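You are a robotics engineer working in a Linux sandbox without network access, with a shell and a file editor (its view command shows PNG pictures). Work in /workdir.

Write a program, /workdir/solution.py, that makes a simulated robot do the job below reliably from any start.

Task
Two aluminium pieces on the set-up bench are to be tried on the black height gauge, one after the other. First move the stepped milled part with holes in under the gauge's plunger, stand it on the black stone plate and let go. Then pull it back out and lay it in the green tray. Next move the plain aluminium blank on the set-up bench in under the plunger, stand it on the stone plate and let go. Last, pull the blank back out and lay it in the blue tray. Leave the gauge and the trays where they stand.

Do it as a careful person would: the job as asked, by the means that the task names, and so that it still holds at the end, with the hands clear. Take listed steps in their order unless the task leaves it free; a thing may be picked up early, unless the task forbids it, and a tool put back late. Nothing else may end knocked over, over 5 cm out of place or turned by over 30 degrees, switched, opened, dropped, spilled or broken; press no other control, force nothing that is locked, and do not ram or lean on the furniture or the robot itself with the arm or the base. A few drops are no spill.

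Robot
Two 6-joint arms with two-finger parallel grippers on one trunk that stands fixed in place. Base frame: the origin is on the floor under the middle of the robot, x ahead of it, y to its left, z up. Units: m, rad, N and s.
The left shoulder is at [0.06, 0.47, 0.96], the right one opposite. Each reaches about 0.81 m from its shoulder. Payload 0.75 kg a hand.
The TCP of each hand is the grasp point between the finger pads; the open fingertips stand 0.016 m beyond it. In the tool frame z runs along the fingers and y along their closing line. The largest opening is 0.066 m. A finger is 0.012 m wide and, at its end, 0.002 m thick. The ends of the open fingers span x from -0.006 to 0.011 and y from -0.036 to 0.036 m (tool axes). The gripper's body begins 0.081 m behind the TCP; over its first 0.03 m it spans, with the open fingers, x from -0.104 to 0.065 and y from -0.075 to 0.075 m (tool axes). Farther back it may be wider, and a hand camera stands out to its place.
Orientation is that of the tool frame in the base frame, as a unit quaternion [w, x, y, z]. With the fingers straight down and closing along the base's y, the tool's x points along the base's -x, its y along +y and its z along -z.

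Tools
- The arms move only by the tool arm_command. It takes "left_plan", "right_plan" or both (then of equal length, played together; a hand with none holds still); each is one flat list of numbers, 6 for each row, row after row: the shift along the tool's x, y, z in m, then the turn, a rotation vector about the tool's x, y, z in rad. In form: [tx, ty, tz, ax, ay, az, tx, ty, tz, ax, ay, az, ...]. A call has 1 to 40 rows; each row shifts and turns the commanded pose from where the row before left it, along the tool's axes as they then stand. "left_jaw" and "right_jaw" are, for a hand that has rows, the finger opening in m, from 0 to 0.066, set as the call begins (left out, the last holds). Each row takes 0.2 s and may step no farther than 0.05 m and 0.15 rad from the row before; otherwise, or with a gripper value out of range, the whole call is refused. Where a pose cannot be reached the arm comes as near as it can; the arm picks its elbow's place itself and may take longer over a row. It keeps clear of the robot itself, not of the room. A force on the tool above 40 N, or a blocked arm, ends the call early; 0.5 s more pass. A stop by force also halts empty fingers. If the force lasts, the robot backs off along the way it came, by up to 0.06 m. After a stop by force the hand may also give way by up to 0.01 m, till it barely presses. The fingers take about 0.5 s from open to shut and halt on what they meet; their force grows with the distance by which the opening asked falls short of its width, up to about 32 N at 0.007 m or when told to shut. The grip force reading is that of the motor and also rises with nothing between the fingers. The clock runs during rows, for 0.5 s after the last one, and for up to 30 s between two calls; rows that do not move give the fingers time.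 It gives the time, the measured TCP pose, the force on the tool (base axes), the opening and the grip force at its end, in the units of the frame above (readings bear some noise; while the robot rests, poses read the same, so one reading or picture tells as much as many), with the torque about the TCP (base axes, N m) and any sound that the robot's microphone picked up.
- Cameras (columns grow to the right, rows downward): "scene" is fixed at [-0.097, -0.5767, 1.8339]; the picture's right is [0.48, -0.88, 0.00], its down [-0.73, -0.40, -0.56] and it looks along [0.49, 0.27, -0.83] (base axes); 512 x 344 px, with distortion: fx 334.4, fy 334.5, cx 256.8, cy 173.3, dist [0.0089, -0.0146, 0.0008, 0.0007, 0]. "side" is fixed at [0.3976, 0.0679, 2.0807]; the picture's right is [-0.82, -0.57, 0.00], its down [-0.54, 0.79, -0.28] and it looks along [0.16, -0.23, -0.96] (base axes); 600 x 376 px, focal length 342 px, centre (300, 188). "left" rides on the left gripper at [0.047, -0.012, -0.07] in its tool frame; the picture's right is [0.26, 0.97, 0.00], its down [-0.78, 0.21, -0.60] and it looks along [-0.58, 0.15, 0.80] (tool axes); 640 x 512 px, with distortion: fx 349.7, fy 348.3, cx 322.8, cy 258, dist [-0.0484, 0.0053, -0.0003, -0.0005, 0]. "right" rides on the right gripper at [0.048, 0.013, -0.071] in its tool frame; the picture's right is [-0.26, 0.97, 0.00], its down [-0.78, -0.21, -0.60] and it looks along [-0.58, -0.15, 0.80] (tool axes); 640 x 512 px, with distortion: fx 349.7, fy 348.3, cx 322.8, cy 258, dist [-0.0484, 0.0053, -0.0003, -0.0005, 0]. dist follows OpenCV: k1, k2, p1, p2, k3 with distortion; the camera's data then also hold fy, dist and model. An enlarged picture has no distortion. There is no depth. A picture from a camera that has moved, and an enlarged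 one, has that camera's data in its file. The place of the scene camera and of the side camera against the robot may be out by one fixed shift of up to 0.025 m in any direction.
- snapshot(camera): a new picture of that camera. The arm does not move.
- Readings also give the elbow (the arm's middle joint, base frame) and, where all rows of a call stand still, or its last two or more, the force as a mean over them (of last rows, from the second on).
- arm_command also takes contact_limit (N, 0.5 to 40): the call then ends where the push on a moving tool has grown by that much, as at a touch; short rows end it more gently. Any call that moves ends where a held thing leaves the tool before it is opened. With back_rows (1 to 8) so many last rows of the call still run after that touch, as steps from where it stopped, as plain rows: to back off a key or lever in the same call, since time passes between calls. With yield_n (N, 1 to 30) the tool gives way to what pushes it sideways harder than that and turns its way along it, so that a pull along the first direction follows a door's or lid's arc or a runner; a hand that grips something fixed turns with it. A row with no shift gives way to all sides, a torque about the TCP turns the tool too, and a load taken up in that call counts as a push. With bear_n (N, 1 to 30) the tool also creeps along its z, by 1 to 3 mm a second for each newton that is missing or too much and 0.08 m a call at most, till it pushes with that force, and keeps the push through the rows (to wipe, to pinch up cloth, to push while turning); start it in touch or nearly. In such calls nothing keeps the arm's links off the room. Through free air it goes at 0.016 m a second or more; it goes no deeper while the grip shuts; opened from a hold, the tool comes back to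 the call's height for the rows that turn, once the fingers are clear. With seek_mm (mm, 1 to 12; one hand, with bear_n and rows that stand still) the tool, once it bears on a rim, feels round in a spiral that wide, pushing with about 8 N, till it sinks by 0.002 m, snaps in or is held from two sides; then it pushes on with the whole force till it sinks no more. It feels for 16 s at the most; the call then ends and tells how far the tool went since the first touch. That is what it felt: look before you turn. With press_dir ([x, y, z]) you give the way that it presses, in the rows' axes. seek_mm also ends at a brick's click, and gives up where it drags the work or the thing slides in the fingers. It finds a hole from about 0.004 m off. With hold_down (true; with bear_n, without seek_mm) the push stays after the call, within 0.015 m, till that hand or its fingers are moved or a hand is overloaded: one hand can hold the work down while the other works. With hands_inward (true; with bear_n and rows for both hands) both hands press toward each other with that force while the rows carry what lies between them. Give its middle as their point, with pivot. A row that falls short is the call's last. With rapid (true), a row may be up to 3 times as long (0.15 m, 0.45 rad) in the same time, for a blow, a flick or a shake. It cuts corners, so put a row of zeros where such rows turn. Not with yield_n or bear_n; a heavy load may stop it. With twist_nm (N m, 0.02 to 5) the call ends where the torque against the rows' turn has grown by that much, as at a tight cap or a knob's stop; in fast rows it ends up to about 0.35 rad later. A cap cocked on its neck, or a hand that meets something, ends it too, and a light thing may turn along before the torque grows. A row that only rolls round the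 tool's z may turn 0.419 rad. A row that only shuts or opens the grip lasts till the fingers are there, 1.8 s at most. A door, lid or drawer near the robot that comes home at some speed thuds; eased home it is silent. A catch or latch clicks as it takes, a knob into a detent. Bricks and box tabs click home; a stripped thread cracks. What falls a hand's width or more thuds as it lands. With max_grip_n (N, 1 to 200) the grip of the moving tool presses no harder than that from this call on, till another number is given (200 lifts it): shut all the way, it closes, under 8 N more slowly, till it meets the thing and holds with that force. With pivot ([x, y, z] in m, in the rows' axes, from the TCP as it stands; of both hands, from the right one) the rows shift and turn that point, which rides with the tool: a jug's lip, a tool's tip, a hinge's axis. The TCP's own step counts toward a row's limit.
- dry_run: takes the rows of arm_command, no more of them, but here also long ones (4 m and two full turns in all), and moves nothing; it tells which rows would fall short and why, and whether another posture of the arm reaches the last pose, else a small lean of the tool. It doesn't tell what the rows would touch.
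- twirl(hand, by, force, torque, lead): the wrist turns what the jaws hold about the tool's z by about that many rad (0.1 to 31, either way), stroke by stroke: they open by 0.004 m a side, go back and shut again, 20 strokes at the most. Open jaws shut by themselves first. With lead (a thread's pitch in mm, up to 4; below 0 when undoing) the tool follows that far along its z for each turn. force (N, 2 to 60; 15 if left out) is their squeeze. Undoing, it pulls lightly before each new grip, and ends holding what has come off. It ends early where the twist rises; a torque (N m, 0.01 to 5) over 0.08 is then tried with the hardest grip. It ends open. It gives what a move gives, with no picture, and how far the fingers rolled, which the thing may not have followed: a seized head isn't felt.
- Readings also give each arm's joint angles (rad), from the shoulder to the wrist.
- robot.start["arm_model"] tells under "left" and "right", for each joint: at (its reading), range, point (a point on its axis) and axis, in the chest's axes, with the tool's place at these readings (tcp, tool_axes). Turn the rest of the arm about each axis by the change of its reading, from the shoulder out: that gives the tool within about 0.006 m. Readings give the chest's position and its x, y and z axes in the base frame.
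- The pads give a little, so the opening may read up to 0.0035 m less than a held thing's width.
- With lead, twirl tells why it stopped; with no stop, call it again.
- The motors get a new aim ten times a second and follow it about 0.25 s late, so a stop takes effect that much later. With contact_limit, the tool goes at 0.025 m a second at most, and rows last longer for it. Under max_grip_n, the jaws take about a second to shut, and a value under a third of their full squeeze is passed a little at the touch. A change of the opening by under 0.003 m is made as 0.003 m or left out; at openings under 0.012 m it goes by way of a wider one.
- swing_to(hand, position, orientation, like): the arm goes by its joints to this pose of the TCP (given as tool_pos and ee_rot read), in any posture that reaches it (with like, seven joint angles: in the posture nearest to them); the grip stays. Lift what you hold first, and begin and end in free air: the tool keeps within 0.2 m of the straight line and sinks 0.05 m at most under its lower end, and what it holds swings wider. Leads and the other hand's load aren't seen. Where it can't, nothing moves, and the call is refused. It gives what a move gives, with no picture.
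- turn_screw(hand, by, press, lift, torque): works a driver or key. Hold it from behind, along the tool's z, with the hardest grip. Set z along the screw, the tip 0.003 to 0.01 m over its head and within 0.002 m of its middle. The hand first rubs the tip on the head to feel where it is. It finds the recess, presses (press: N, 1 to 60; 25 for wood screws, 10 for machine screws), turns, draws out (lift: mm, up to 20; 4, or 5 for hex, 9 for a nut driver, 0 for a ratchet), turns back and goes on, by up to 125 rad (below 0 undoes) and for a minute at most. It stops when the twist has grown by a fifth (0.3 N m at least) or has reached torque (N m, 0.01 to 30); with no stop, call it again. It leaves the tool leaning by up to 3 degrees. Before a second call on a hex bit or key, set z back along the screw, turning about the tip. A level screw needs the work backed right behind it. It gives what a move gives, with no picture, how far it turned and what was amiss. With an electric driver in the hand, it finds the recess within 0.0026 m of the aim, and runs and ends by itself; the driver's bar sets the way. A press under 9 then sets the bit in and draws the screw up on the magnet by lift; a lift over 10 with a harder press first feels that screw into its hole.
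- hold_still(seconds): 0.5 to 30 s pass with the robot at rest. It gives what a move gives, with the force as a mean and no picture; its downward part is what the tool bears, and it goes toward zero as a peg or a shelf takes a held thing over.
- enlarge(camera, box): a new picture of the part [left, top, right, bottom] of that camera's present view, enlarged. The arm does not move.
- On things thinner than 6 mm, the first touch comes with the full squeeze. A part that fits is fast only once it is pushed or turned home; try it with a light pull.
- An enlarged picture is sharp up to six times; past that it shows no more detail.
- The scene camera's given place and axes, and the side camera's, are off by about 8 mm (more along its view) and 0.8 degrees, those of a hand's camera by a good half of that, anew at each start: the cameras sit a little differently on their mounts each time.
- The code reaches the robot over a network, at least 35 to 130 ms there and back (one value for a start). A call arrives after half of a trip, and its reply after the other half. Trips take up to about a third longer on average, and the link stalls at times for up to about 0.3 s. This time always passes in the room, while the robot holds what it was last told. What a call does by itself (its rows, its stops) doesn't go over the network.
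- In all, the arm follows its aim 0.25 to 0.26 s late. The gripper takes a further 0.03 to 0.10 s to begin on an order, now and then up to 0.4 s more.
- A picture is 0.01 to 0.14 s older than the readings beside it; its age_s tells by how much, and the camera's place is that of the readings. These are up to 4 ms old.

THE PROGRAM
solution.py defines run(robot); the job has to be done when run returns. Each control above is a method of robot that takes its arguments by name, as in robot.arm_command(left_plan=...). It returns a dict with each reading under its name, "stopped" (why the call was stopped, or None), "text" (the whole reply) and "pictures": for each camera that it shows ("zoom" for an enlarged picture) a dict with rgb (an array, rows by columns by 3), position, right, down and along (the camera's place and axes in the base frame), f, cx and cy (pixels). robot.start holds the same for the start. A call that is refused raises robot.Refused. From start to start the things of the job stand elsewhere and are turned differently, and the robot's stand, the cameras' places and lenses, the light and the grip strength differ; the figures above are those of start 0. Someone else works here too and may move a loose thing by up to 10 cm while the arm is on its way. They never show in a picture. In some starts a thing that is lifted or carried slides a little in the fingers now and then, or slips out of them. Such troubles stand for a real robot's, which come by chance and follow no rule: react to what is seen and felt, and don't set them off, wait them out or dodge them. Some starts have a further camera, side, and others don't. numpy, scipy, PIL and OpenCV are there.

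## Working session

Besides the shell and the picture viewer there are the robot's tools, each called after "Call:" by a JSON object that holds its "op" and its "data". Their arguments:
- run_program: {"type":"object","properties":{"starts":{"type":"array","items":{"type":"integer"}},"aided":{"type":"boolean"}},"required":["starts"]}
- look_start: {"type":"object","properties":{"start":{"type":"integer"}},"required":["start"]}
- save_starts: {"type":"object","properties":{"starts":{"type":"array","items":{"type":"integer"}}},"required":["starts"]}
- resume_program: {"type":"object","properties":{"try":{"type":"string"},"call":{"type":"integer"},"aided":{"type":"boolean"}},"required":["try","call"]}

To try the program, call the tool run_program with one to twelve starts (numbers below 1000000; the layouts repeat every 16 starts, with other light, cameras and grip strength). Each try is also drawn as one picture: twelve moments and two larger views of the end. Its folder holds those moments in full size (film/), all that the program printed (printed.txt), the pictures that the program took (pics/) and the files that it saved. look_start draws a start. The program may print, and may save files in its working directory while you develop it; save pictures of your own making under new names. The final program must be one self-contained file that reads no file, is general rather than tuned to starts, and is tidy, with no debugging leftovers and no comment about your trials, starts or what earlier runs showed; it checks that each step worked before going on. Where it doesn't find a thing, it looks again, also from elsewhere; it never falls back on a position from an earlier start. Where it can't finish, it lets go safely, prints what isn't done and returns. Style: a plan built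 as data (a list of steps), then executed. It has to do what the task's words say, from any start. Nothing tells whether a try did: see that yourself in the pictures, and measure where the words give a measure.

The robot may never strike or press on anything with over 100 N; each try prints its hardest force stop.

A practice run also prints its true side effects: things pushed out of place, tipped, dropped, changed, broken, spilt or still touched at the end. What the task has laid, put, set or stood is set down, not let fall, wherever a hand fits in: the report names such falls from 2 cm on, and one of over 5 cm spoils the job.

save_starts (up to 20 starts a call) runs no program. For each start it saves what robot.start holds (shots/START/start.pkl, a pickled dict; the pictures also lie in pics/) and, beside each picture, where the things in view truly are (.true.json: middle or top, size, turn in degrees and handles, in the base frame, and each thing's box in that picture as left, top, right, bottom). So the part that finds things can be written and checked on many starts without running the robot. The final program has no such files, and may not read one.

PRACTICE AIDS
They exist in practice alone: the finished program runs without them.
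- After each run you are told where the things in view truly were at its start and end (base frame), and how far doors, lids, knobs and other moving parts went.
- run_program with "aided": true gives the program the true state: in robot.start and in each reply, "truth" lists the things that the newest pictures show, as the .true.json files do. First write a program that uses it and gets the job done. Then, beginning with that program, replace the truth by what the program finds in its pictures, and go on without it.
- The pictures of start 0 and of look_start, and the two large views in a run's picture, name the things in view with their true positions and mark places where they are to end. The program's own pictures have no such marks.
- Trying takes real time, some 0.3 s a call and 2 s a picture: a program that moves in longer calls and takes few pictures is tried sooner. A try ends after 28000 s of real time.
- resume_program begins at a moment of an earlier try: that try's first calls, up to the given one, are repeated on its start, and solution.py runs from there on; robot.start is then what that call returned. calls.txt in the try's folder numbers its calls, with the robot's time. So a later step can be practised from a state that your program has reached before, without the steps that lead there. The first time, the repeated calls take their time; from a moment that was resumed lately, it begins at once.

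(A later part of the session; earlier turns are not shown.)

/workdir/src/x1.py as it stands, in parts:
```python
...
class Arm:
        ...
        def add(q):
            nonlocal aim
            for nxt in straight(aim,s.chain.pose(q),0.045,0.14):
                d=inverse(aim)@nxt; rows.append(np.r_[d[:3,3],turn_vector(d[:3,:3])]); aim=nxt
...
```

```bash
cd /workdir && cat src/x1.py && cat summ.py && cat show.py && python3 summ.py
```

```text
import pickle
np.set_printoptions(precision=1,suppress=True,linewidth=200)
class Arm:
    PLAY=np.array([3,21,9,3,4,3])*1e-3
    def __init__(s,robot,side,LOG):
        s.robot,s.side,s.LOG=robot,side,LOG
        s.chain=Chain(robot.start['arm_model'][side],np.array(robot.start['chest position']))
        s.read(robot.start); s.aim=s.pose.copy(); s.centre=np.array([0,-20,-4,0,0,0])*1e-3; s.slack=np.zeros(6)
    def read(s,r):
        w,x,y,z=r[s.side+'_ee_rot']; s.pose=frame(Rotation.from_quat([x,y,z,w]).as_matrix(),r[s.side+'_tool_pos']); s.q=s.chain.joints(s.pose); s.r=r
    def follow(s,qs,quiet=False,**k):
        aim=s.aim; at=s.q.copy(); slack=np.clip((s.chain.joints(aim)-s.q-s.centre)/s.PLAY,-1,1); rows=[]; q0=s.q; moved=np.zeros(6)
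        def add(q):
            nonlocal aim
            for nxt in straight(aim,s.chain.pose(q),0.045,0.14):
                d=inverse(aim)@nxt; rows.append(np.r_[d[:3,3],turn_vector(d[:3,:3])]); aim=nxt
        for i,q in enumerate(qs):
            mv=np.abs(q-at)>0.0015; new=np.where(mv,np.sign(q-at),slack)
            if i==0 and abs(new[1]-slack[1])>.5: add(at+s.centre+new*s.PLAY)
            moved=np.where(new!=slack,0,moved)+np.where(mv,np.abs(q-at),0)
            slack=new; at=np.where(mv,q,at); add(at+s.centre+slack*s.PLAY)
        for i in range(0,len(rows),40):
            r=s.robot.arm_command(**{s.side+'_plan':np.concatenate(rows[i:i+40]).tolist()},**k)
            if r['stopped']: break
        s.read(r); s.aim=aim
        bad=[v for kk,v in r.items() if 'reach' in kk]
        if r['stopped'] or bad: s.aim=s.pose.copy(); print('STOP',r['stopped'],bad)
        else:
            e=s.chain.joints(aim)-s.q
            s.centre=np.where(moved>0.01,e-slack*s.PLAY,np.clip(s.centre,e-s.PLAY,e+s.PLAY))
            s.LOG.append(('move',s.side,slack,moved,e,s.q,difference(s.pose,s.chain.pose(qs[-1])),r[s.side+'_wrist_force']))
    def line(s,T,step=0.02,**k): s.follow([s.chain.joints(p) for p in straight(s.pose,T,step)],**k)
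    def sweep(s,q,**k):
        n=int(np.max(np.abs(q-s.q)/[.07,.06,.09,.15,.12,.15]))+2
        s.follow([s.q+(q-s.q)*(.5-.5*np.cos(np.pi*(i+1)/n)) for i in range(n)],**k)
    def go(s,T): s.sweep(s.chain.joints(T))
    def snap(s,tag):
        r=s.robot.snapshot(camera=s.side); s.LOG.append(('hand',s.side,tag,r['pictures'][s.side],s.pose,s.r[s.side+'_finger_gap'],r.get('truth')))
def zoom(robot,LOG,cam,P,k,tag):
    if cam not in robot.start['pictures']: return
    c=robot.start['pictures'][cam]; d=np.asarray(P)-c['position']; z=d@c['along']; H,W=c['rgb'].shape[:2]
    u=np.array([c['cx']+c['f']*(d@c['right'])/z, c['cy']+c['f']*(d@c['down'])/z]); h=np.array([W,H])/k/2; u=np.clip(u,h,[W,H]-h)
    r=robot.enlarge(camera=cam,box=[int(v) for v in np.r_[u-h,u+h]]); LOG.append(('zoom',cam,tag,r['pictures']['zoom'],r.get('truth')))
D=np.radians
def run(robot):
    LOG=[('start',robot.start)]; T={}
    for t in robot.start['truth']: T.setdefault(t['name'],t)
    G=np.array(T['gauge plate']['top']); M=np.array(T['milled part']['centre']); B=np.array(T['aluminium blank']['centre']); Gr=np.array(T['green parts tray']['top'])
    R,L=Arm(robot,'right',LOG),Arm(robot,'left',LOG)
    R.snap('start'); L.snap('start')
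    for a in(R,L): q=a.q.copy(); q[0]=0; a.sweep(q)
    L.go(tool_pose([.38,.45,1.1],0,D(70))); R.go(tool_pose([.38,-.42,1.1],0,D(70)))
    for cam in('scene','side'):
        zoom(robot,LOG,cam,(M+B)/2,2.5,'pieces'); zoom(robot,LOG,cam,G+[0,.03,.08],2.5,'gauge')
    zoom(robot,LOG,'scene',B,5,'blank')
    def back(P,h,d,b,up=0): T=tool_pose(P,h,d); return shifted(T,-b*T[:3,2]+up*UP)
    def reach(a,T): q=a.chain.joints(T); return q[2]>.3 and q[4]>.25 and abs(q[3])<2.5
    def visit(a,T,tag):
        if reach(a,T): a.go(T); a.snap(tag); return True
    mid=(M+B)/2
    visit(R,back(mid+[-.08,0,0],D(10),D(75),.17),'over')
    hb=wrapped(2*D(T['aluminium blank']['yaw']+90))/2
    if visit(R,back(B,hb,D(60),.07,.05),'blank far'):
        R.line(back(B,hb,D(60),.035,.015)); R.snap('blank near'); R.line(back(B,hb,D(60),.07,.07))
    hm=D(90) if reach(R,back(M,D(90),D(45),.05,.04)) else 0
    if visit(R,back(M,hm,D(45),.05,.07),'milled far'):
        R.line(back(M,hm,D(45),.03,.015)); R.snap('milled near'); R.line(back(M,hm,D(45),.05,.08))
    h=D(45); S=G-.06*level(h)+.025*UP
    visit(R,back(S,h,D(45),.08,.03),'gauge far')
    if reach(R,back(S,h,D(30),.02,.005)): R.line(back(S,h,D(30),.02,.005)); R.snap('gauge near'); R.line(back(S,h,D(45),.08,.03))
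    R.go(tool_pose([.5,-.47,1.1],0,D(50)))
    for bend in(1.0,.8,.65,.55,.45,.35,.25,.45,.8):
        R.line(R.chain.pose([0,1.2-bend/2,bend,0,.8-bend/2,0]),step=.008)
    R.go(tool_pose([.38,-.42,1.1],0,D(70)))
    visit(L,back(Gr+[-.06,0,0],D(-10),D(70),.15),'green')
    visit(L,back(G+[-.05,0,.03],D(-40),D(45),.09,.02),'gauge far')
    K=G+.25*UP
    visit(L,back(K,D(-30),D(30),.12,-.03),'knob far')
    if reach(L,back(K,D(-30),D(15),.05)): L.line(back(K,D(-30),D(15),.05)); L.snap('knob near')
    pickle.dump(LOG,open('log.pkl','wb'))
    print('forces',[round(float(np.linalg.norm(l[7]))) for l in LOG if l[0]=='move' and l[5][2]<.7])
import pickle, json, sys, numpy as np, cv2
starts=[int(a) for a in sys.argv[1:]] or range(16)
for s in starts:
    d=pickle.load(open(f'shots/{s}/start.pkl','rb'))
    t=json.load(open(f'shots/{s}/pics/000_scene.true.json'))
    print('==',s, 'L',d['left_tool_pos'],'R',d['right_tool_pos'], 'chest',d['chest position'], list(d['pictures']), 'scene',d['pictures']['scene']['position'], d['pictures']['scene']['rgb'].shape, d['pictures']['scene']['f'], 'sh', d['arm_model']['right']['point'][1])
    for th in t['things']:
        if 'moves' in th and 'switch' not in th['name']: continue
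        print('   ',th['name'], th.get('centre',th.get('top')), th.get('size'), th.get('yaw'), th.get('foot_top_z',''))
import cv2,sys,glob,numpy as np
# show.py run cols width idx...
run=glob.glob(f'runs/{sys.argv[1]}*')[0]; cols=int(sys.argv[2]); w=int(sys.argv[3])
ims=[]
for a in sys.argv[4:]:
    for f in sorted(glob.glob(f'{run}/pics/{int(a):03d}_*.png') if a.isdigit() else glob.glob(f'{run}/{a}')):
        im=cv2.imread(f)
        if f.endswith(('_left.png','_right.png')): im=im[::-1,::-1]
        h=int(w*.8); k=min(w/im.shape[1],h/im.shape[0]); im=cv2.resize(im,None,fx=k,fy=k,interpolation=cv2.INTER_AREA if k<1 else cv2.INTER_CUBIC)
        o=np.zeros((h,w,3),np.uint8); o[:im.shape[0],:im.shape[1]]=im[:h,:w]
        cv2.putText(o,f.split('/')[-1][:-4],(4,16),0,.55,(0,255,255),1); ims.append(o)
while len(ims)%cols: ims.append(ims[0]*0)
cv2.imwrite('v/a.png',np.vstack([np.hstack(ims[i:i+cols]) for i in range(0,len(ims),cols)]))
== 0 L [0.3971, 0.4705, 1.1359] R [0.1624, -0.7192, 1.1334] chest [-0.0, 0.0, 0.96] ['scene', 'right', 'left', 'side'] scene [-0.097  -0.5767  1.8339] (344, 512, 3) 334.4 sh [0.06, -0.47, 0.0]
    milled part [0.622, -0.45, 0.873] [0.05, 0.08, 0.038] -180.0 [0.854, 0.892]
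    gauge plate [0.632, -0.175, 0.89] [0.09, 0.11] -90.0 
    green parts tray [0.647, 0.144, 0.854] [0.234, 0.214] -177.0 
    aluminium blank [0.635, -0.707, 0.87] [0.05, 0.08, 0.04] 8.0 [0.85, 0.89]
    blue blank tray [0.652, -0.4, 0.854] [0.234, 0.214] -90.0 
    vise clamp switch [0.008, -0.891, 1.19] None None 
== 1 L [0.2898, 0.017, 1.0742] R [0.3033, -0.2887, 1.1182] chest [-0.0, -0.0002, 0.9601] ['scene', 'right', 'left', 'side'] scene [ 0.8709 -0.5395  1.7902] (344, 512, 3) 370.5 sh [0.06, -0.47, 0.0]
    milled part [0.61, -0.343, 0.873] [0.05, 0.08, 0.038] 180.0 [0.854, 0.892]
    gauge plate [0.62, -0.068, 0.89] [0.09, 0.11] -90.0 
    green parts tray [0.604, 0.265, 0.854] [0.234, 0.214] 84.0 
    aluminium blank [0.547, -0.514, 0.87] [0.05, 0.08, 0.04] 38.0 [0.85, 0.89]
    blue blank tray [0.64, -0.293, 0.854] [0.234, 0.214] -90.0 
    height gauge [0.62, -0.033, 0.995] [0.2, 0.15, 0.29] -90.0 [0.85, 1.14]
    blue blank tray [0.64, -0.293, 0.861] [0.25, 0.23, 0.022] -90.0 [0.85, 0.872]
== 2 L [0.2735, 0.097, 1.0755] R [0.2925, -0.7473, 1.1135] chest [0.0001, 0.0001, 0.9601] ['scene', 'right', 'left', 'side'] scene [1.2569 0.4356 1.6525] (344, 512, 3) 383.3 sh [0.06, -0.47, 0.0]
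    milled part [0.61, -0.268, 0.873] [0.05, 0.08, 0.038] 180.0 [0.854, 0.892]
    gauge plate [0.62, 0.007, 0.89] [0.09, 0.11] -90.0 
    green parts tray [0.591, 0.435, 0.854] [0.234, 0.214] 91.0 
    aluminium blank [0.592, -0.424, 0.87] [0.05, 0.08, 0.04] 75.0 [0.85, 0.89]
    blue blank tray [0.64, -0.218, 0.854] [0.234, 0.214] -90.0 
    vise clamp switch [-0.042, -0.64, 1.19] None None 
    height gauge [0.62, 0.042, 0.995] [0.2, 0.15, 0.29] -90.0 [0.85, 1.14]
== 3 L [0.2767, 0.089, 1.1007] R [0.3529, -0.2251, 1.0765] chest [0.0001, 0.0001, 0.96] ['scene', 'right', 'left', 'side'] scene [1.1128 0.2131 1.7336] (344, 512, 3) 371.7 sh [0.06, -0.47, 0.0]
    milled part [0.61, -0.241, 0.873] [0.05, 0.08, 0.038] -180.0 [0.854, 0.892]
    gauge plate [0.62, 0.034, 0.89] [0.09, 0.11] -90.0 
    green parts tray [0.609, 0.348, 0.854] [0.234, 0.214] 175.0 
    aluminium blank [0.56, -0.432, 0.87] [0.05, 0.08, 0.04] -95.0 [0.85, 0.89]
    blue blank tray [0.64, -0.191, 0.854] [0.234, 0.214] -90.0 
    blue blank tray [0.64, -0.191, 0.861] [0.25, 0.23, 0.022] -90.0 [0.85, 0.872]
    height gauge [0.62, 0.069, 0.995] [0.2, 0.15, 0.29] -90.0 [0.85, 1.14]
== 4 L [0.28, 0.0757, 1.0758] R [0.2266, -0.6799, 1.1168] chest [-0.0001, 0.0002, 0.96] ['scene', 'right', 'left', 'side'] scene [1.1415 0.5566 1.6423] (344, 512, 3) 310.3 sh [0.06, -0.47, 0.0]
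    milled part [0.61, -0.266, 0.873] [0.05, 0.08, 0.038] 180.0 [0.854, 0.892]
    gauge plate [0.62, 0.009, 0.89] [0.09, 0.11] -90.0 
    green parts tray [0.604, 0.413, 0.854] [0.234, 0.214] -168.0 
    aluminium blank [0.577, -0.511, 0.87] [0.05, 0.08, 0.04] -77.0 [0.85, 0.89]
    blue blank tray [0.64, -0.216, 0.854] [0.234, 0.214] -90.0 
    vise clamp switch [-0.042, -0.64, 1.19] None None 
    height gauge [0.62, 0.044, 0.995] [0.2, 0.15, 0.29] -90.0 [0.85, 1.14]
== 5 L [0.2834, 0.0653, 1.1085] R [0.3175, -0.2727, 1.1172] chest [0.0001, -0.0001, 0.9598] ['scene', 'right', 'left', 'side'] scene [ 1.002  -0.5663  1.615 ] (344, 512, 3) 404.4 sh [0.06, -0.47, 0.0]
    milled part [0.559, -0.3, 0.873] [0.05, 0.08, 0.038] 180.0 [0.854, 0.892]
    gauge plate [0.569, -0.025, 0.89] [0.09, 0.11] -90.0 
    green parts tray [0.599, 0.262, 0.854] [0.234, 0.214] -88.0 
    aluminium blank [0.597, -0.447, 0.87] [0.05, 0.08, 0.04] 35.0 [0.85, 0.89]
    blue blank tray [0.589, -0.25, 0.854] [0.234, 0.214] -90.0 
    height gauge [0.569, 0.01, 0.995] [0.2, 0.15, 0.29] -90.0 [0.85, 1.14]
    blue blank tray [0.589, -0.25, 0.861] [0.25, 0.23, 0.022] -90.0 [0.85, 0.872]
== 6 L [0.2686, 0.1093, 1.0766] R [0.3162, -0.728, 1.079] chest [-0.0001, 0.0001, 0.96] ['scene', 'right', 'left', 'side'] scene [0.128  0.4786 1.9161] (344, 512, 3) 375.7 sh [0.06, -0.47, 0.0]
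    milled part [0.66, -0.198, 0.873] [0.05, 0.08, 0.038] 180.0 [0.854, 0.892]
    gauge plate [0.67, 0.077, 0.89] [0.09, 0.11] -90.0 
    green parts tray [0.647, 0.454, 0.854] [0.234, 0.214] 175.0 
    aluminium blank [0.606, -0.421, 0.87] [0.05, 0.08, 0.04] 2.0 [0.85, 0.89]
    blue blank tray [0.69, -0.148, 0.854] [0.234, 0.214] -90.0 
    height gauge [0.67, 0.112, 0.995] [0.2, 0.15, 0.29] -90.0 [0.85, 1.14]
== 7 L [0.2698, 0.107, 1.0755] R [0.3334, -0.7124, 1.088] chest [-0.0001, -0.0001, 0.96] ['scene', 'right', 'left', 'side'] scene [ 1.4607 -0.2892  2.1184] (344, 512, 3) 459.1 sh [0.06, -0.47, 0.0]
    milled part [0.628, -0.15, 0.873] [0.05, 0.08, 0.038] 180.0 [0.854, 0.892]
    gauge plate [0.638, 0.125, 0.89] [0.09, 0.11] -90.0 
    green parts tray [0.658, 0.42, 0.854] [0.234, 0.214] -90.0 
    aluminium blank [0.675, -0.326, 0.87] [0.05, 0.08, 0.04] 21.0 [0.85, 0.89]
    blue blank tray [0.658, -0.1, 0.854] [0.234, 0.214] -90.0 
    main switch [0.008, -0.591, 1.285] None None 
    height gauge [0.638, 0.16, 0.995] [0.2, 0.15, 0.29] -90.0 [0.85, 1.14]
== 8 L [0.2652, 0.1175, 1.0762] R [0.3115, -0.7344, 1.064] chest [0.0, -0.0002, 0.96] ['scene', 'right', 'left', 'side'] scene [1.1084 0.6151 1.679 ] (344, 512, 3) 308.2 sh [0.06, -0.47, 0.0]
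    milled part [0.638, -0.2, 0.873] [0.05, 0.08, 0.038] -180.0 [0.854, 0.892]
    gauge plate [0.648, 0.075, 0.89] [0.09, 0.11] -90.0 
    green parts tray [0.64, 0.417, 0.854] [0.234, 0.214] 104.0 
    aluminium blank [0.636, -0.46, 0.87] [0.05, 0.08, 0.04] 66.0 [0.85, 0.89]
    blue blank tray [0.668, -0.15, 0.854] [0.234, 0.214] -90.0 
    height gauge [0.648, 0.11, 0.995] [0.2, 0.15, 0.29] -90.0 [0.85, 1.14]
== 9 L [0.282, 0.0672, 1.104] R [0.2436, -0.6655, 1.1201] chest [0.0001, -0.0001, 0.9601] ['scene', 'right', 'left', 'side'] scene [1.2162 0.4008 1.6973] (344, 512, 3) 337.4 sh [0.06, -0.47, 0.0]
    milled part [0.644, -0.2, 0.873] [0.05, 0.08, 0.038] 180.0 [0.854, 0.892]
    gauge plate [0.654, 0.075, 0.89] [0.09, 0.11] -90.0 
    green parts tray [0.609, 0.405, 0.854] [0.234, 0.214] 81.0 
    aluminium blank [0.665, -0.463, 0.87] [0.05, 0.08, 0.04] 53.0 [0.85, 0.89]
    blue blank tray [0.674, -0.15, 0.854] [0.234, 0.214] -90.0 
    vise clamp switch [-0.042, -0.64, 1.19] None None 
    height gauge [0.654, 0.11, 0.995] [0.2, 0.15, 0.29] -90.0 [0.85, 1.14]
== 10 L [0.2884, 0.0315, 1.0754] R [0.3006, -0.188, 1.1263] chest [0.0001, 0.0001, 0.9601] ['scene', 'right', 'left', 'side'] scene [0.8722 0.4279 1.7671] (344, 512, 3) 294.2 sh [0.06, -0.47, 0.0]
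    milled part [0.61, -0.285, 0.873] [0.05, 0.08, 0.038] -180.0 [0.854, 0.892]
    gauge plate [0.62, -0.01, 0.89] [0.09, 0.11] -90.0 
    green parts tray [0.64, 0.285, 0.854] [0.234, 0.214] -90.0 
    aluminium blank [0.587, -0.48, 0.87] [0.05, 0.08, 0.04] -143.0 [0.85, 0.89]
    blue blank tray [0.64, -0.235, 0.854] [0.234, 0.214] -90.0 
    height gauge [0.62, 0.025, 0.995] [0.2, 0.15, 0.29] -90.0 [0.85, 1.14]
    blue blank tray [0.64, -0.235, 0.861] [0.25, 0.23, 0.022] -90.0 [0.85, 0.872]
== 11 L [0.2884, 0.0373, 1.0958] R [0.3305, -0.2559, 1.0987] chest [0.0001, -0.0, 0.9601] ['scene', 'right', 'left', 'side'] scene [1.1608 0.4133 1.4875] (344, 512, 3) 375.4 sh [0.06, -0.47, 0.0]
    milled part [0.572, -0.3, 0.873] [0.05, 0.08, 0.038] 180.0 [0.854, 0.892]
    gauge plate [0.582, -0.025, 0.89] [0.09, 0.11] -90.0 
    green parts tray [0.602, 0.27, 0.854] [0.234, 0.214] -90.0 
    aluminium blank [0.616, -0.469, 0.87] [0.05, 0.08, 0.04] -10.0 [0.85, 0.89]
    blue blank tray [0.602, -0.25, 0.854] [0.234, 0.214] -90.0 
    height gauge [0.582, 0.01, 0.995] [0.2, 0.15, 0.29] -90.0 [0.85, 1.14]
    blue blank tray [0.602, -0.25, 0.861] [0.25, 0.23, 0.022] -90.0 [0.85, 0.872]
== 12 L [0.2828, 0.0656, 1.0753] R [0.308, -0.7378, 1.0633] chest [-0.0001, -0.0001, 0.9599] ['scene', 'right', 'left', 'side'] scene [1.3909 0.3588 2.061 ] (344, 512, 3) 461.8 sh [0.06, -0.47, 0.0]
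    milled part [0.578, -0.2, 0.873] [0.05, 0.08, 0.038] -180.0 [0.854, 0.892]
    gauge plate [0.588, 0.075, 0.89] [0.09, 0.11] -90.0 
    green parts tray [0.611, 0.377, 0.854] [0.234, 0.214] -94.0 
    aluminium blank [0.566, -0.44, 0.87] [0.05, 0.08, 0.04] 1.0 [0.85, 0.89]
    blue blank tray [0.608, -0.15, 0.854] [0.234, 0.214] -90.0 
    height gauge [0.588, 0.11, 0.995] [0.2, 0.15, 0.29] -90.0 [0.85, 1.14]
== 13 L [0.2871, 0.0434, 1.0753] R [0.2657, -0.764, 1.0707] chest [-0.0001, -0.0, 0.9599] ['scene', 'right', 'left', 'side'] scene [ 1.0209 -0.5241  1.9126] (344, 512, 3) 358.3 sh [0.06, -0.47, 0.0]
    milled part [0.61, -0.313, 0.873] [0.05, 0.08, 0.038] 180.0 [0.854, 0.892]
    gauge plate [0.62, -0.038, 0.89] [0.09, 0.11] -90.0 
    green parts tray [0.613, 0.316, 0.854] [0.234, 0.214] 163.0 
    aluminium blank [0.662, -0.474, 0.87] [0.05, 0.08, 0.04] 167.0 [0.85, 0.89]
    blue blank tray [0.64, -0.263, 0.854] [0.234, 0.214] -90.0 
    vise clamp switch [-0.042, -0.64, 1.19] None None 
    height gauge [0.62, -0.003, 0.995] [0.2, 0.15, 0.29] -90.0 [0.85, 1.14]
    main switch [-0.042, -0.64, 1.285] None None 
    work light switch [-0.148, -0.64, 1.19] None None 
== 14 L [0.2827, 0.0638, 1.0755] R [0.2903, -0.7524, 1.0628] chest [0.0002, -0.0002, 0.96] ['scene', 'right', 'left', 'side'] scene [ 0.0088 -0.5184  1.9159] (344, 512, 3) 302.4 sh [0.06, -0.47, 0.0]
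    milled part [0.61, -0.257, 0.873] [0.05, 0.08, 0.038] -180.0 [0.854, 0.892]
    gauge plate [0.62, 0.018, 0.89] [0.09, 0.11] -90.0 
    green parts tray [0.606, 0.394, 0.854] [0.234, 0.214] -175.0 
    aluminium blank [0.61, -0.476, 0.87] [0.05, 0.08, 0.04] 96.0 [0.85, 0.89]
    blue blank tray [0.64, -0.207, 0.854] [0.234, 0.214] -90.0 
    height gauge [0.62, 0.053, 0.995] [0.2, 0.15, 0.29] -90.0 [0.85, 1.14]
    vise clamp switch [-0.042, -0.641, 1.19] None None 
== 15 L [0.2843, 0.0576, 1.0757] R [0.2751, -0.7616, 1.072] chest [0.0002, -0.0, 0.9601] ['scene', 'right', 'left', 'side'] scene [ 1.1162 -0.4127  1.8955] (344, 512, 3) 356.1 sh [0.06, -0.47, 0.0]
    milled part [0.61, -0.306, 0.873] [0.05, 0.08, 0.038] -180.0 [0.854, 0.892]
    gauge plate [0.62, -0.031, 0.89] [0.09, 0.11] -90.0 
    green parts tray [0.62, 0.332, 0.854] [0.234, 0.214] 97.0 
    aluminium blank [0.726, -0.435, 0.87] [0.05, 0.08, 0.04] 73.0 [0.85, 0.89]
    blue blank tray [0.64, -0.256, 0.854] [0.234, 0.214] -90.0 
    vise clamp switch [-0.042, -0.641, 1.19] None None 
    height gauge [0.62, 0.004, 0.995] [0.2, 0.15, 0.29] -90.0 [0.85, 1.14]
    main switch [-0.042, -0.641, 1.285] None None 
```

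```bash
cd /workdir && ls start0/pics runs/009_start1 runs/009_start1/pics && python3 - <<'E'
import cv2,numpy as np
ims=[]
for s in range(16):
    im=cv2.imread(f'shots/{s}/pics/000_scene.png'); im=cv2.resize(im,(480,322)); cv2.putText(im,str(s),(4,20),0,.7,(0,255,255),2); ims.append(im)
cv2.imwrite('v/a.png',np.vstack([np.hstack(ims[i:i+4]) for i in range(0,16,4)]))
E
```

```text
runs/009_start1:
calls.txt
film
film.png
log.pkl
pics
printed.txt
solution.py

runs/009_start1/pics:
000_left.json
000_left.png
000_right.json
000_right.png
000_scene.json
000_scene.png
000_side.json
000_side.png
001_right.json
001_right.png
002_left.json
002_left.png
009_zoom.json
009_zoom.png
010_zoom.json
010_zoom.png
011_zoom.json
011_zoom.png
012_zoom.json
012_zoom.png
013_zoom.json
013_zoom.png
015_right.json
015_right.png
018_right.json
018_right.png
020_right.json
020_right.png
024_right.json
024_right.png
026_right.json
026_right.png
030_right.json
030_right.png
046_left.json
046_left.png
049_left.json
049_left.png
051_left.json
051_left.png
053_left.json
053_left.png

start0/pics:
000_left.json
000_left.png
000_right.json
000_right.png
000_scene.json
000_scene.png
000_side.json
000_side.png
```

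View /workdir/v/a.png

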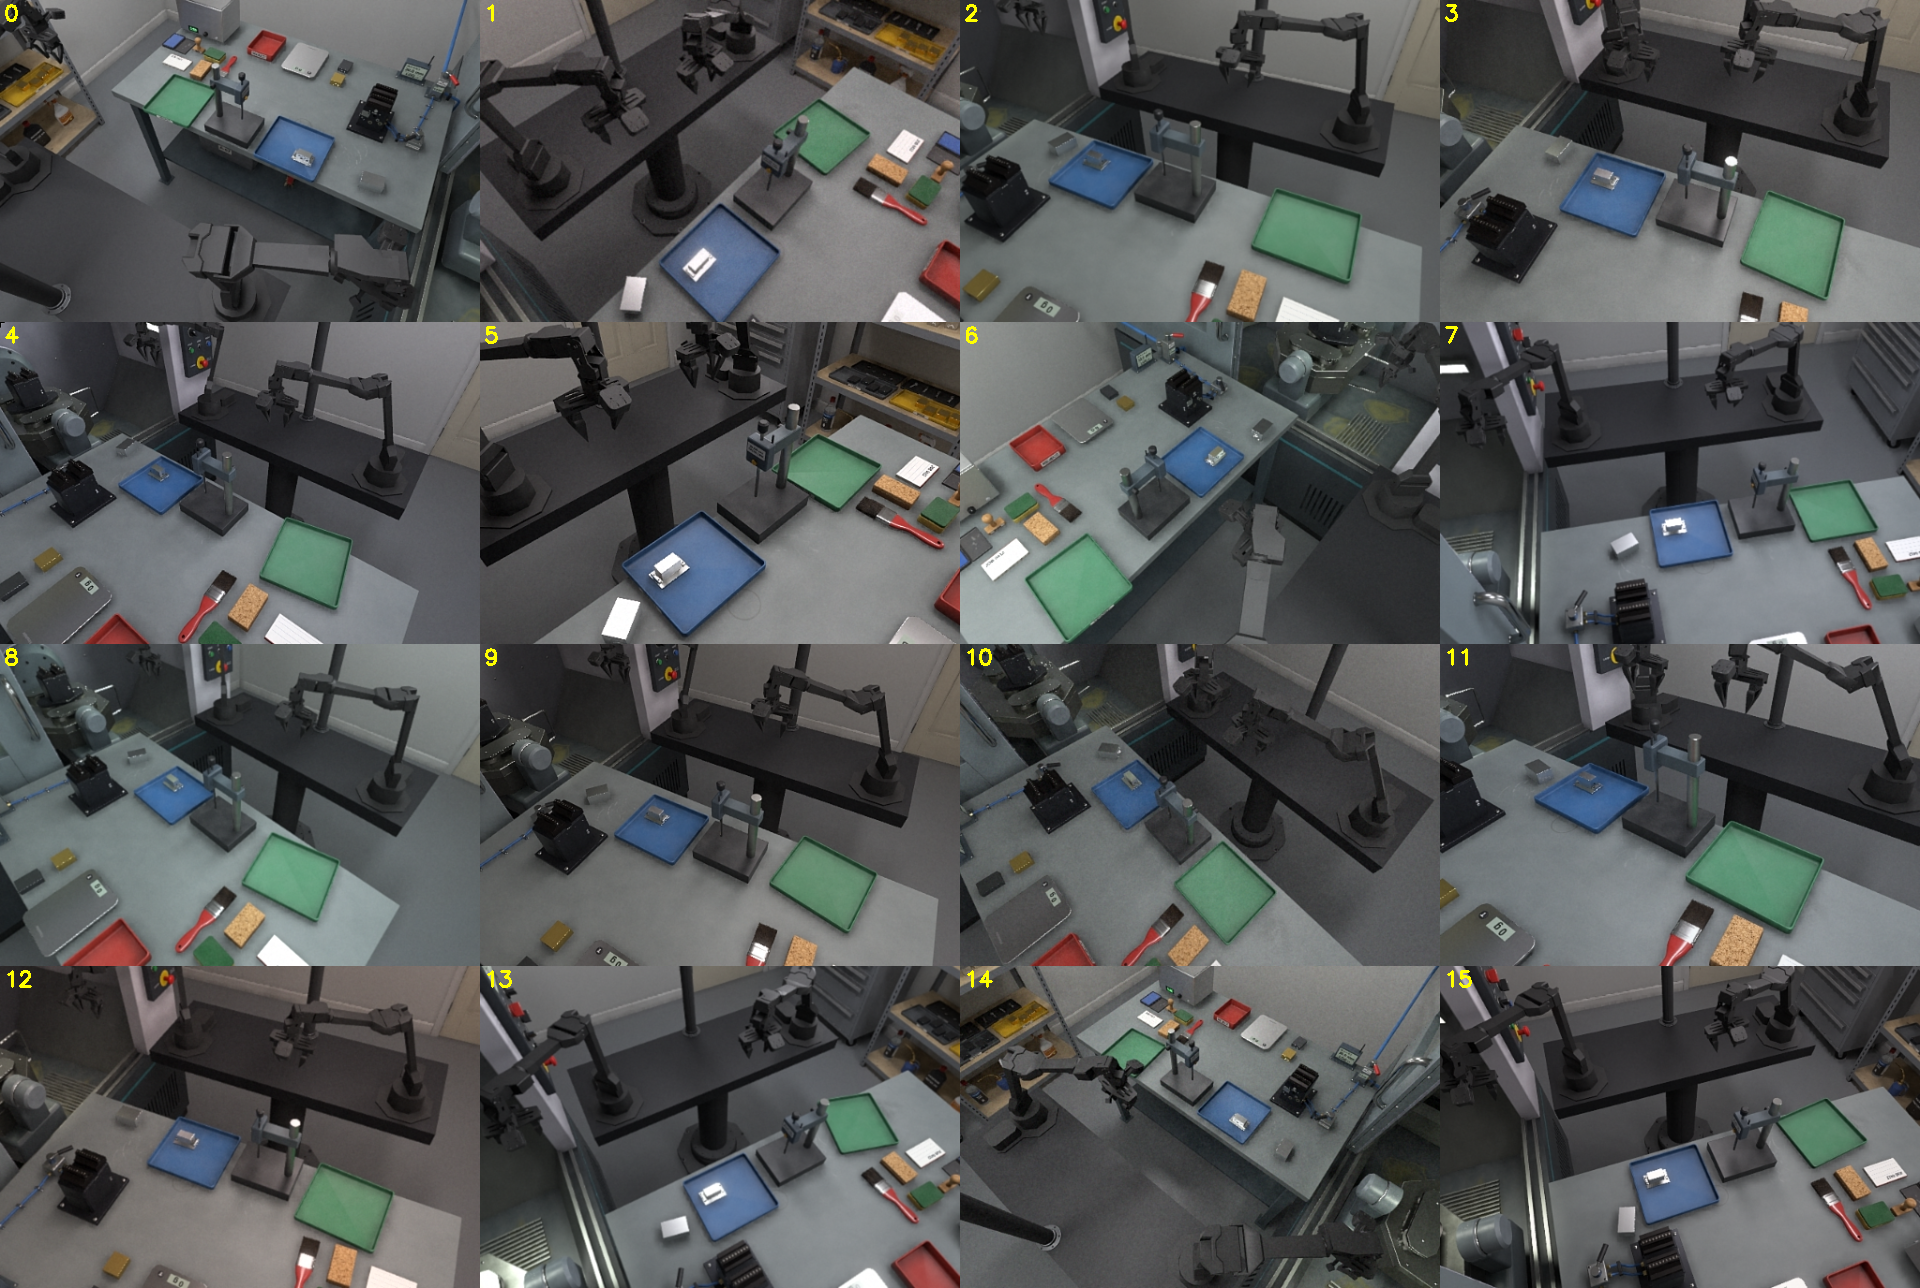

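```bash
cd /workdir && python3 show.py 009_start2 4 480 $(ls runs/009_start2/pics/*.png | sed 's/.*\///; s/_.*//' | sort -u | sed -n '4,20p' | sed 's/^0*//' | tr '\n' ' ')
```

```text
(no output)
```

View /workdir/v/a.png

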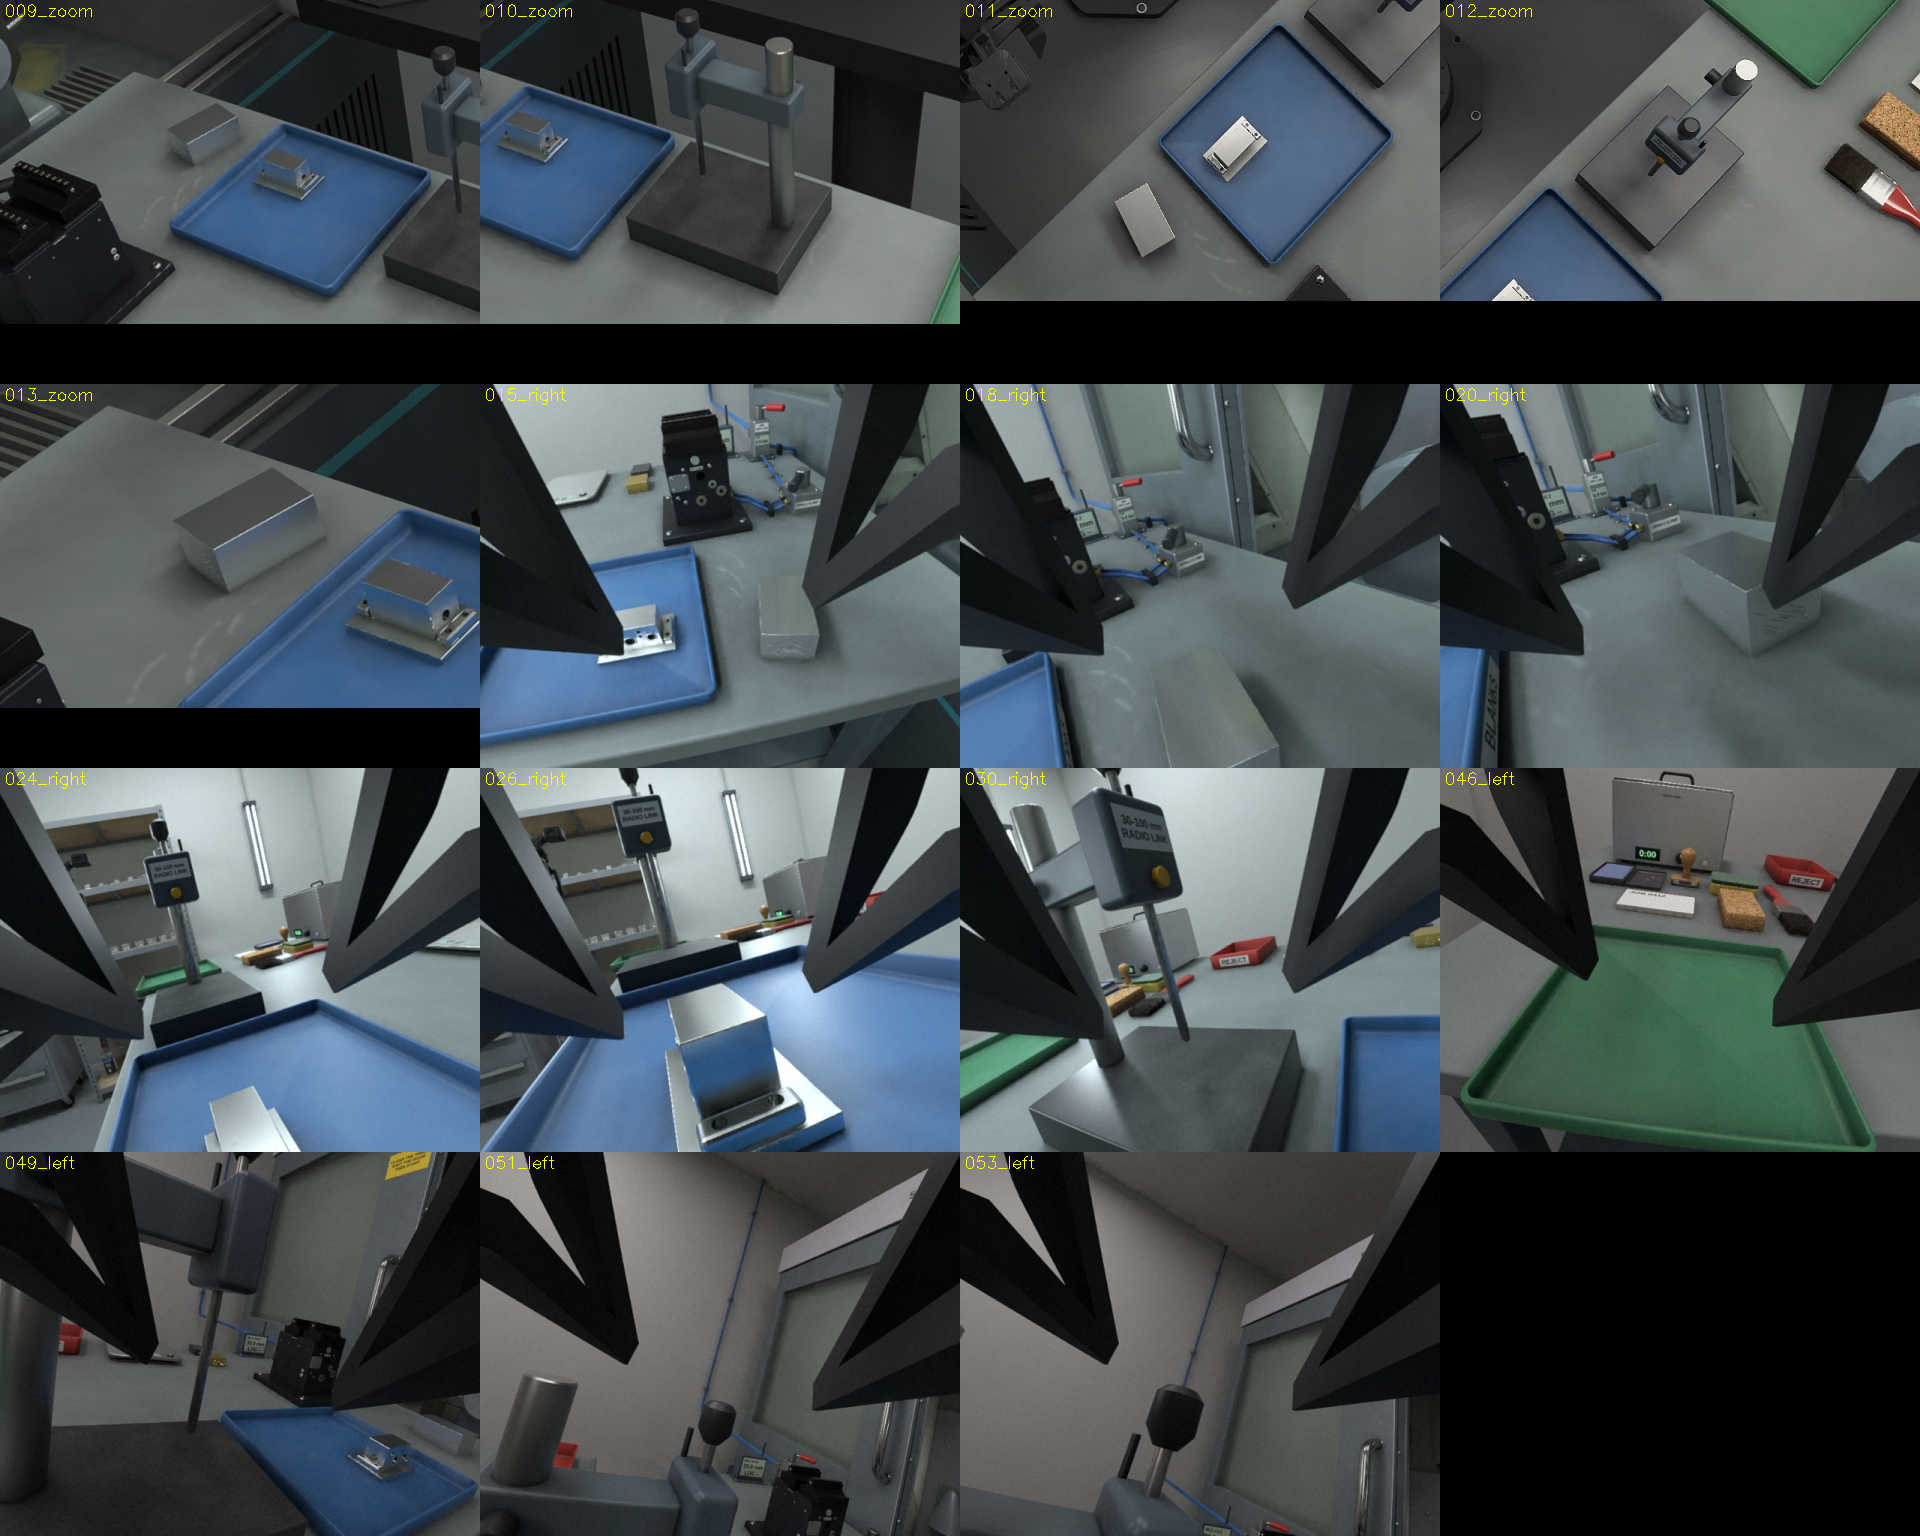

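```bash
cd /workdir && cat runs/009_start1/printed.txt runs/009_start2/printed.txt; python3 - <<'E'
import pickle,numpy as np
for r in('009_start1','009_start2'):
    L=pickle.load(open(f'runs/{r}/log.pkl','rb'))
    for l in L:
        if l[0]=='hand' and l[6]:
            print(r,l[1],l[2],np.round(l[4][:3,3],3),[(t['name'][:6],t['centre'],t['yaw']) for t in l[6] if t['name'] in('aluminium blank','milled part')])
print({k:v for k,v in L[0][1]['pictures']['scene'].items() if k!='rgb'})
print({k:v for k,v in L[0][1]['pictures']['side'].items() if k!='rgb'})
names=set()
for l in L:
    if l[0]=='hand' and l[6]:
        for t in l[6]:
            if t['name'] not in names: names.add(t['name']); print(t)
E
```

```text
forces [6, 28, 8, 30, 33, 34, 34, 32, 38, 25, 11, 27]
forces [26, 8, 27, 29, 30, 30, 11, 35]
009_start1 right start [ 0.303 -0.289  1.118] [('milled', [0.61, -0.343, 0.873], 180.0), ('alumin', [0.547, -0.514, 0.87], 38.0)]
009_start1 left start [0.29  0.017 1.074] [('milled', [0.61, -0.343, 0.873], 180.0), ('alumin', [0.547, -0.514, 0.87], 38.0)]
009_start1 right over [ 0.457 -0.434  1.03 ] [('milled', [0.61, -0.343, 0.873], 180.0), ('alumin', [0.547, -0.514, 0.87], 38.0)]
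009_start1 right blank far [ 0.526 -0.483  0.98 ] [('milled', [0.61, -0.343, 0.873], 180.0), ('alumin', [0.547, -0.514, 0.87], 38.0)]
009_start1 right blank near [ 0.537 -0.5    0.916] [('milled', [0.61, -0.343, 0.873], 180.0), ('alumin', [0.591, -0.589, 0.87], 37.0)]
009_start1 right milled far [ 0.61  -0.38   0.972] [('milled', [0.61, -0.343, 0.873], 180.0), ('alumin', [0.591, -0.589, 0.87], 37.0)]
009_start1 right milled near [ 0.61  -0.363  0.908] [('milled', [0.61, -0.343, 0.873], 180.0), ('alumin', [0.591, -0.589, 0.87], 37.0)]
009_start1 right gauge far [ 0.535 -0.152  1.006] [('milled', [0.61, -0.343, 0.873], 180.0), ('alumin', [0.591, -0.589, 0.87], 37.0)]
009_start1 left green [0.493 0.268 0.989] [('milled', [0.61, -0.343, 0.873], 180.0), ('alumin', [0.591, -0.589, 0.87], 37.0)]
009_start1 left gauge far [ 0.52  -0.028  1.004] [('milled', [0.61, -0.343, 0.873], 180.0), ('alumin', [0.591, -0.589, 0.87], 37.0)]
009_start1 left knob far [ 0.526 -0.015  1.176] [('milled', [0.61, -0.343, 0.873], 180.0), ('alumin', [0.591, -0.589, 0.87], 37.0)]
009_start1 left knob near [ 0.583 -0.043  1.146] [('milled', [0.61, -0.343, 0.873], 180.0), ('alumin', [0.591, -0.589, 0.87], 37.0)]
009_start2 right start [ 0.292 -0.747  1.114] [('milled', [0.61, -0.268, 0.873], 180.0), ('alumin', [0.592, -0.424, 0.87], 75.0)]
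009_start2 left start [0.274 0.097 1.076] [('milled', [0.61, -0.268, 0.873], 180.0), ('alumin', [0.592, -0.424, 0.87], 75.0)]
009_start2 right over [ 0.481 -0.354  1.028] [('milled', [0.61, -0.268, 0.873], 180.0), ('alumin', [0.592, -0.424, 0.87], 75.0)]
009_start2 right blank far [ 0.557 -0.419  0.98 ] [('milled', [0.61, -0.268, 0.873], 180.0), ('alumin', [0.592, -0.424, 0.87], 75.0)]
009_start2 right blank near [ 0.575 -0.422  0.916] [('milled', [0.61, -0.268, 0.873], 180.0), ('alumin', [0.626, -0.496, 0.87], 82.0)]
009_start2 right milled far [ 0.614 -0.307  0.975] [('milled', [0.61, -0.268, 0.873], 180.0), ('alumin', [0.626, -0.496, 0.87], 82.0)]
009_start2 right milled near [ 0.61  -0.291  0.907] [('milled', [0.61, -0.268, 0.873], 180.0), ('alumin', [0.626, -0.496, 0.87], 82.0)]
009_start2 right gauge far [ 0.536 -0.075  0.997] [('milled', [0.61, -0.268, 0.873], 180.0), ('alumin', [0.626, -0.496, 0.87], 82.0)]
009_start2 left green [0.48  0.439 0.986] [('milled', [0.61, -0.268, 0.873], 180.0), ('alumin', [0.626, -0.496, 0.87], 82.0)]
009_start2 left gauge far [0.52  0.046 1.008] [('milled', [0.61, -0.268, 0.873], 180.0), ('alumin', [0.626, -0.496, 0.87], 82.0)]
009_start2 left knob far [0.532 0.06  1.171] [('milled', [0.61, -0.268, 0.873], 180.0), ('alumin', [0.626, -0.496, 0.87], 82.0)]
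009_start2 left knob near [0.578 0.029 1.151] [('milled', [0.61, -0.268, 0.873], 180.0), ('alumin', [0.626, -0.496, 0.87], 82.0)]
{'position': array([1.2569, 0.4356, 1.6525]), 'right': array([-0.4356,  0.9002,  0.    ]), 'down': array([ 0.5911,  0.286 , -0.7542]), 'along': array([-0.6789, -0.3285, -0.6566]), 'f': 383.3, 'cx': 256.8, 'cy': 173.3, 'fy': 383.5, 'dist': array([ 0.0089, -0.0146,  0.0008,  0.0007,  0.    ]), 'model': 'radial', 'age_s': 0.106}
{'position': array([ 0.6375, -0.4012,  2.0864]), 'right': array([0.6992, 0.7149, 0.    ]), 'down': array([ 0.6713, -0.6565, -0.3441]), 'along': array([-0.246 ,  0.2406, -0.9389]), 'f': 423.7, 'cx': 300.0, 'cy': 188.0, 'age_s': 0.1}
{'name': 'milled part', 'centre': [0.61, -0.268, 0.873], 'size': [0.05, 0.08, 0.038], 'yaw': 180.0, 'tilt': 0, 'foot_top_z': [0.854, 0.892]}
{'name': 'gauge plate', 'top': [0.62, 0.007, 0.89], 'size': [0.09, 0.11], 'yaw': -90.0}
{'name': 'green parts tray', 'top': [0.591, 0.435, 0.854], 'size': [0.234, 0.214], 'yaw': 91.0}
{'name': 'aluminium blank', 'centre': [0.592, -0.424, 0.87], 'size': [0.05, 0.08, 0.04], 'yaw': 75.0, 'tilt': 0, 'foot_top_z': [0.85, 0.89]}
{'name': 'blue blank tray', 'top': [0.64, -0.218, 0.854], 'size': [0.234, 0.214], 'yaw': -90.0}
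{'name': 'start button', 'centre': [-0.025, -0.648, 1.105], 'handles': [[-0.025, -0.642, 1.105]], 'moves': 'slides', 'axis': [0.0, -1.0, 0.0], 'now': -0.0, 'shut_open': [0.0, 0.004]}
{'name': 'gauge plunger', 'centre': [0.62, 0.007, 1.081], 'handles': [[0.62, 0.007, 1.136]], 'moves': 'slides', 'axis': [0.0, 0.0, 1.0], 'now': -0.0, 'shut_open': [0.0, 0.07]}
{'name': 'vise clamp switch', 'centre': [-0.042, -0.64, 1.19], 'handles': [[-0.042, -0.633, 1.19]], 'moves': 'turns', 'axis': [0.0, -1.0, 0.0], 'pivot': [-0.042, -0.655, 1.19], 'now': -45.0, 'shut_open': [-45.0, 45.0]}
{'name': 'height gauge', 'centre': [0.62, 0.042, 0.995], 'size': [0.2, 0.15, 0.29], 'yaw': -90.0, 'tilt': 0, 'foot_top_z': [0.85, 1.14]}
{'name': 'stop button', 'centre': [-0.095, -0.648, 1.105], 'handles': [[-0.095, -0.642, 1.105]], 'moves': 'slides', 'axis': [0.0, -1.0, 0.0], 'now': -0.0, 'shut_open': [0.0, 0.004]}
{'name': 'emergency stop button', 'centre': [-0.095, -0.628, 1.02], 'handles': [[-0.095, -0.622, 1.02]], 'moves': 'slides', 'axis': [0.0, -1.0, 0.0], 'now': 0.0, 'shut_open': [0.0, 0.008]}
{'name': 'bench vise right jaw', 'centre': [0.847, -0.37, 0.995], 'moves': 'slides', 'axis': [1.0, 0.0, 0.0], 'now': 0.0, 'shut_open': [0.0, 0.006]}
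{'name': 'bench vise lever', 'centre': [0.834, -0.539, 0.911], 'handles': [[0.807, -0.521, 0.917]], 'moves': 'turns', 'axis': [0.0, 0.0, -1.0], 'pivot': [0.85, -0.55, 0.891], 'now': 35.0, 'shut_open': [-35.0, 35.0]}
{'name': 'bench vise left jaw', 'centre': [0.912, -0.37, 0.995], 'moves': 'slides', 'axis': [-1.0, 0.0, 0.0], 'now': 0.0, 'shut_open': [0.0, 0.006]}
{'name': 'gauge data button', 'centre': [0.62, -0.011, 1.044], 'handles': [[0.62, -0.013, 1.044]], 'moves': 'slides', 'axis': [0.0, 1.0, 0.0], 'now': -0.0, 'shut_open': [0.0, 0.002]}
{'name': 'job card pad', 'centre': [0.84, 0.492, 0.855], 'size': [0.127, 0.076, 0.01], 'yaw': -90.0, 'tilt': 0, 'foot_top_z': [0.85, 0.86]}
{'name': 'sanding block', 'centre': [0.84, 0.352, 0.865], 'size': [0.11, 0.062, 0.03], 'yaw': -177.0, 'tilt': 0, 'foot_top_z': [0.85, 0.88]}
```

```bash
cd /workdir && python3 - <<'E'
import cv2,numpy as np
ims=[]
for s in (0,2,6,11,13,7):
    im=cv2.imread(f'shots/{s}/pics/000_side.png'); im=cv2.resize(im,(640,400)); cv2.putText(im,str(s),(4,20),0,.7,(0,255,255),2); ims.append(cv2.convertScaleAbs(im,alpha=1.4))
cv2.imwrite('v/a.png',np.vstack([np.hstack(ims[i:i+3]) for i in range(0,6,3)]))
E
```

```text
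(no output)
```

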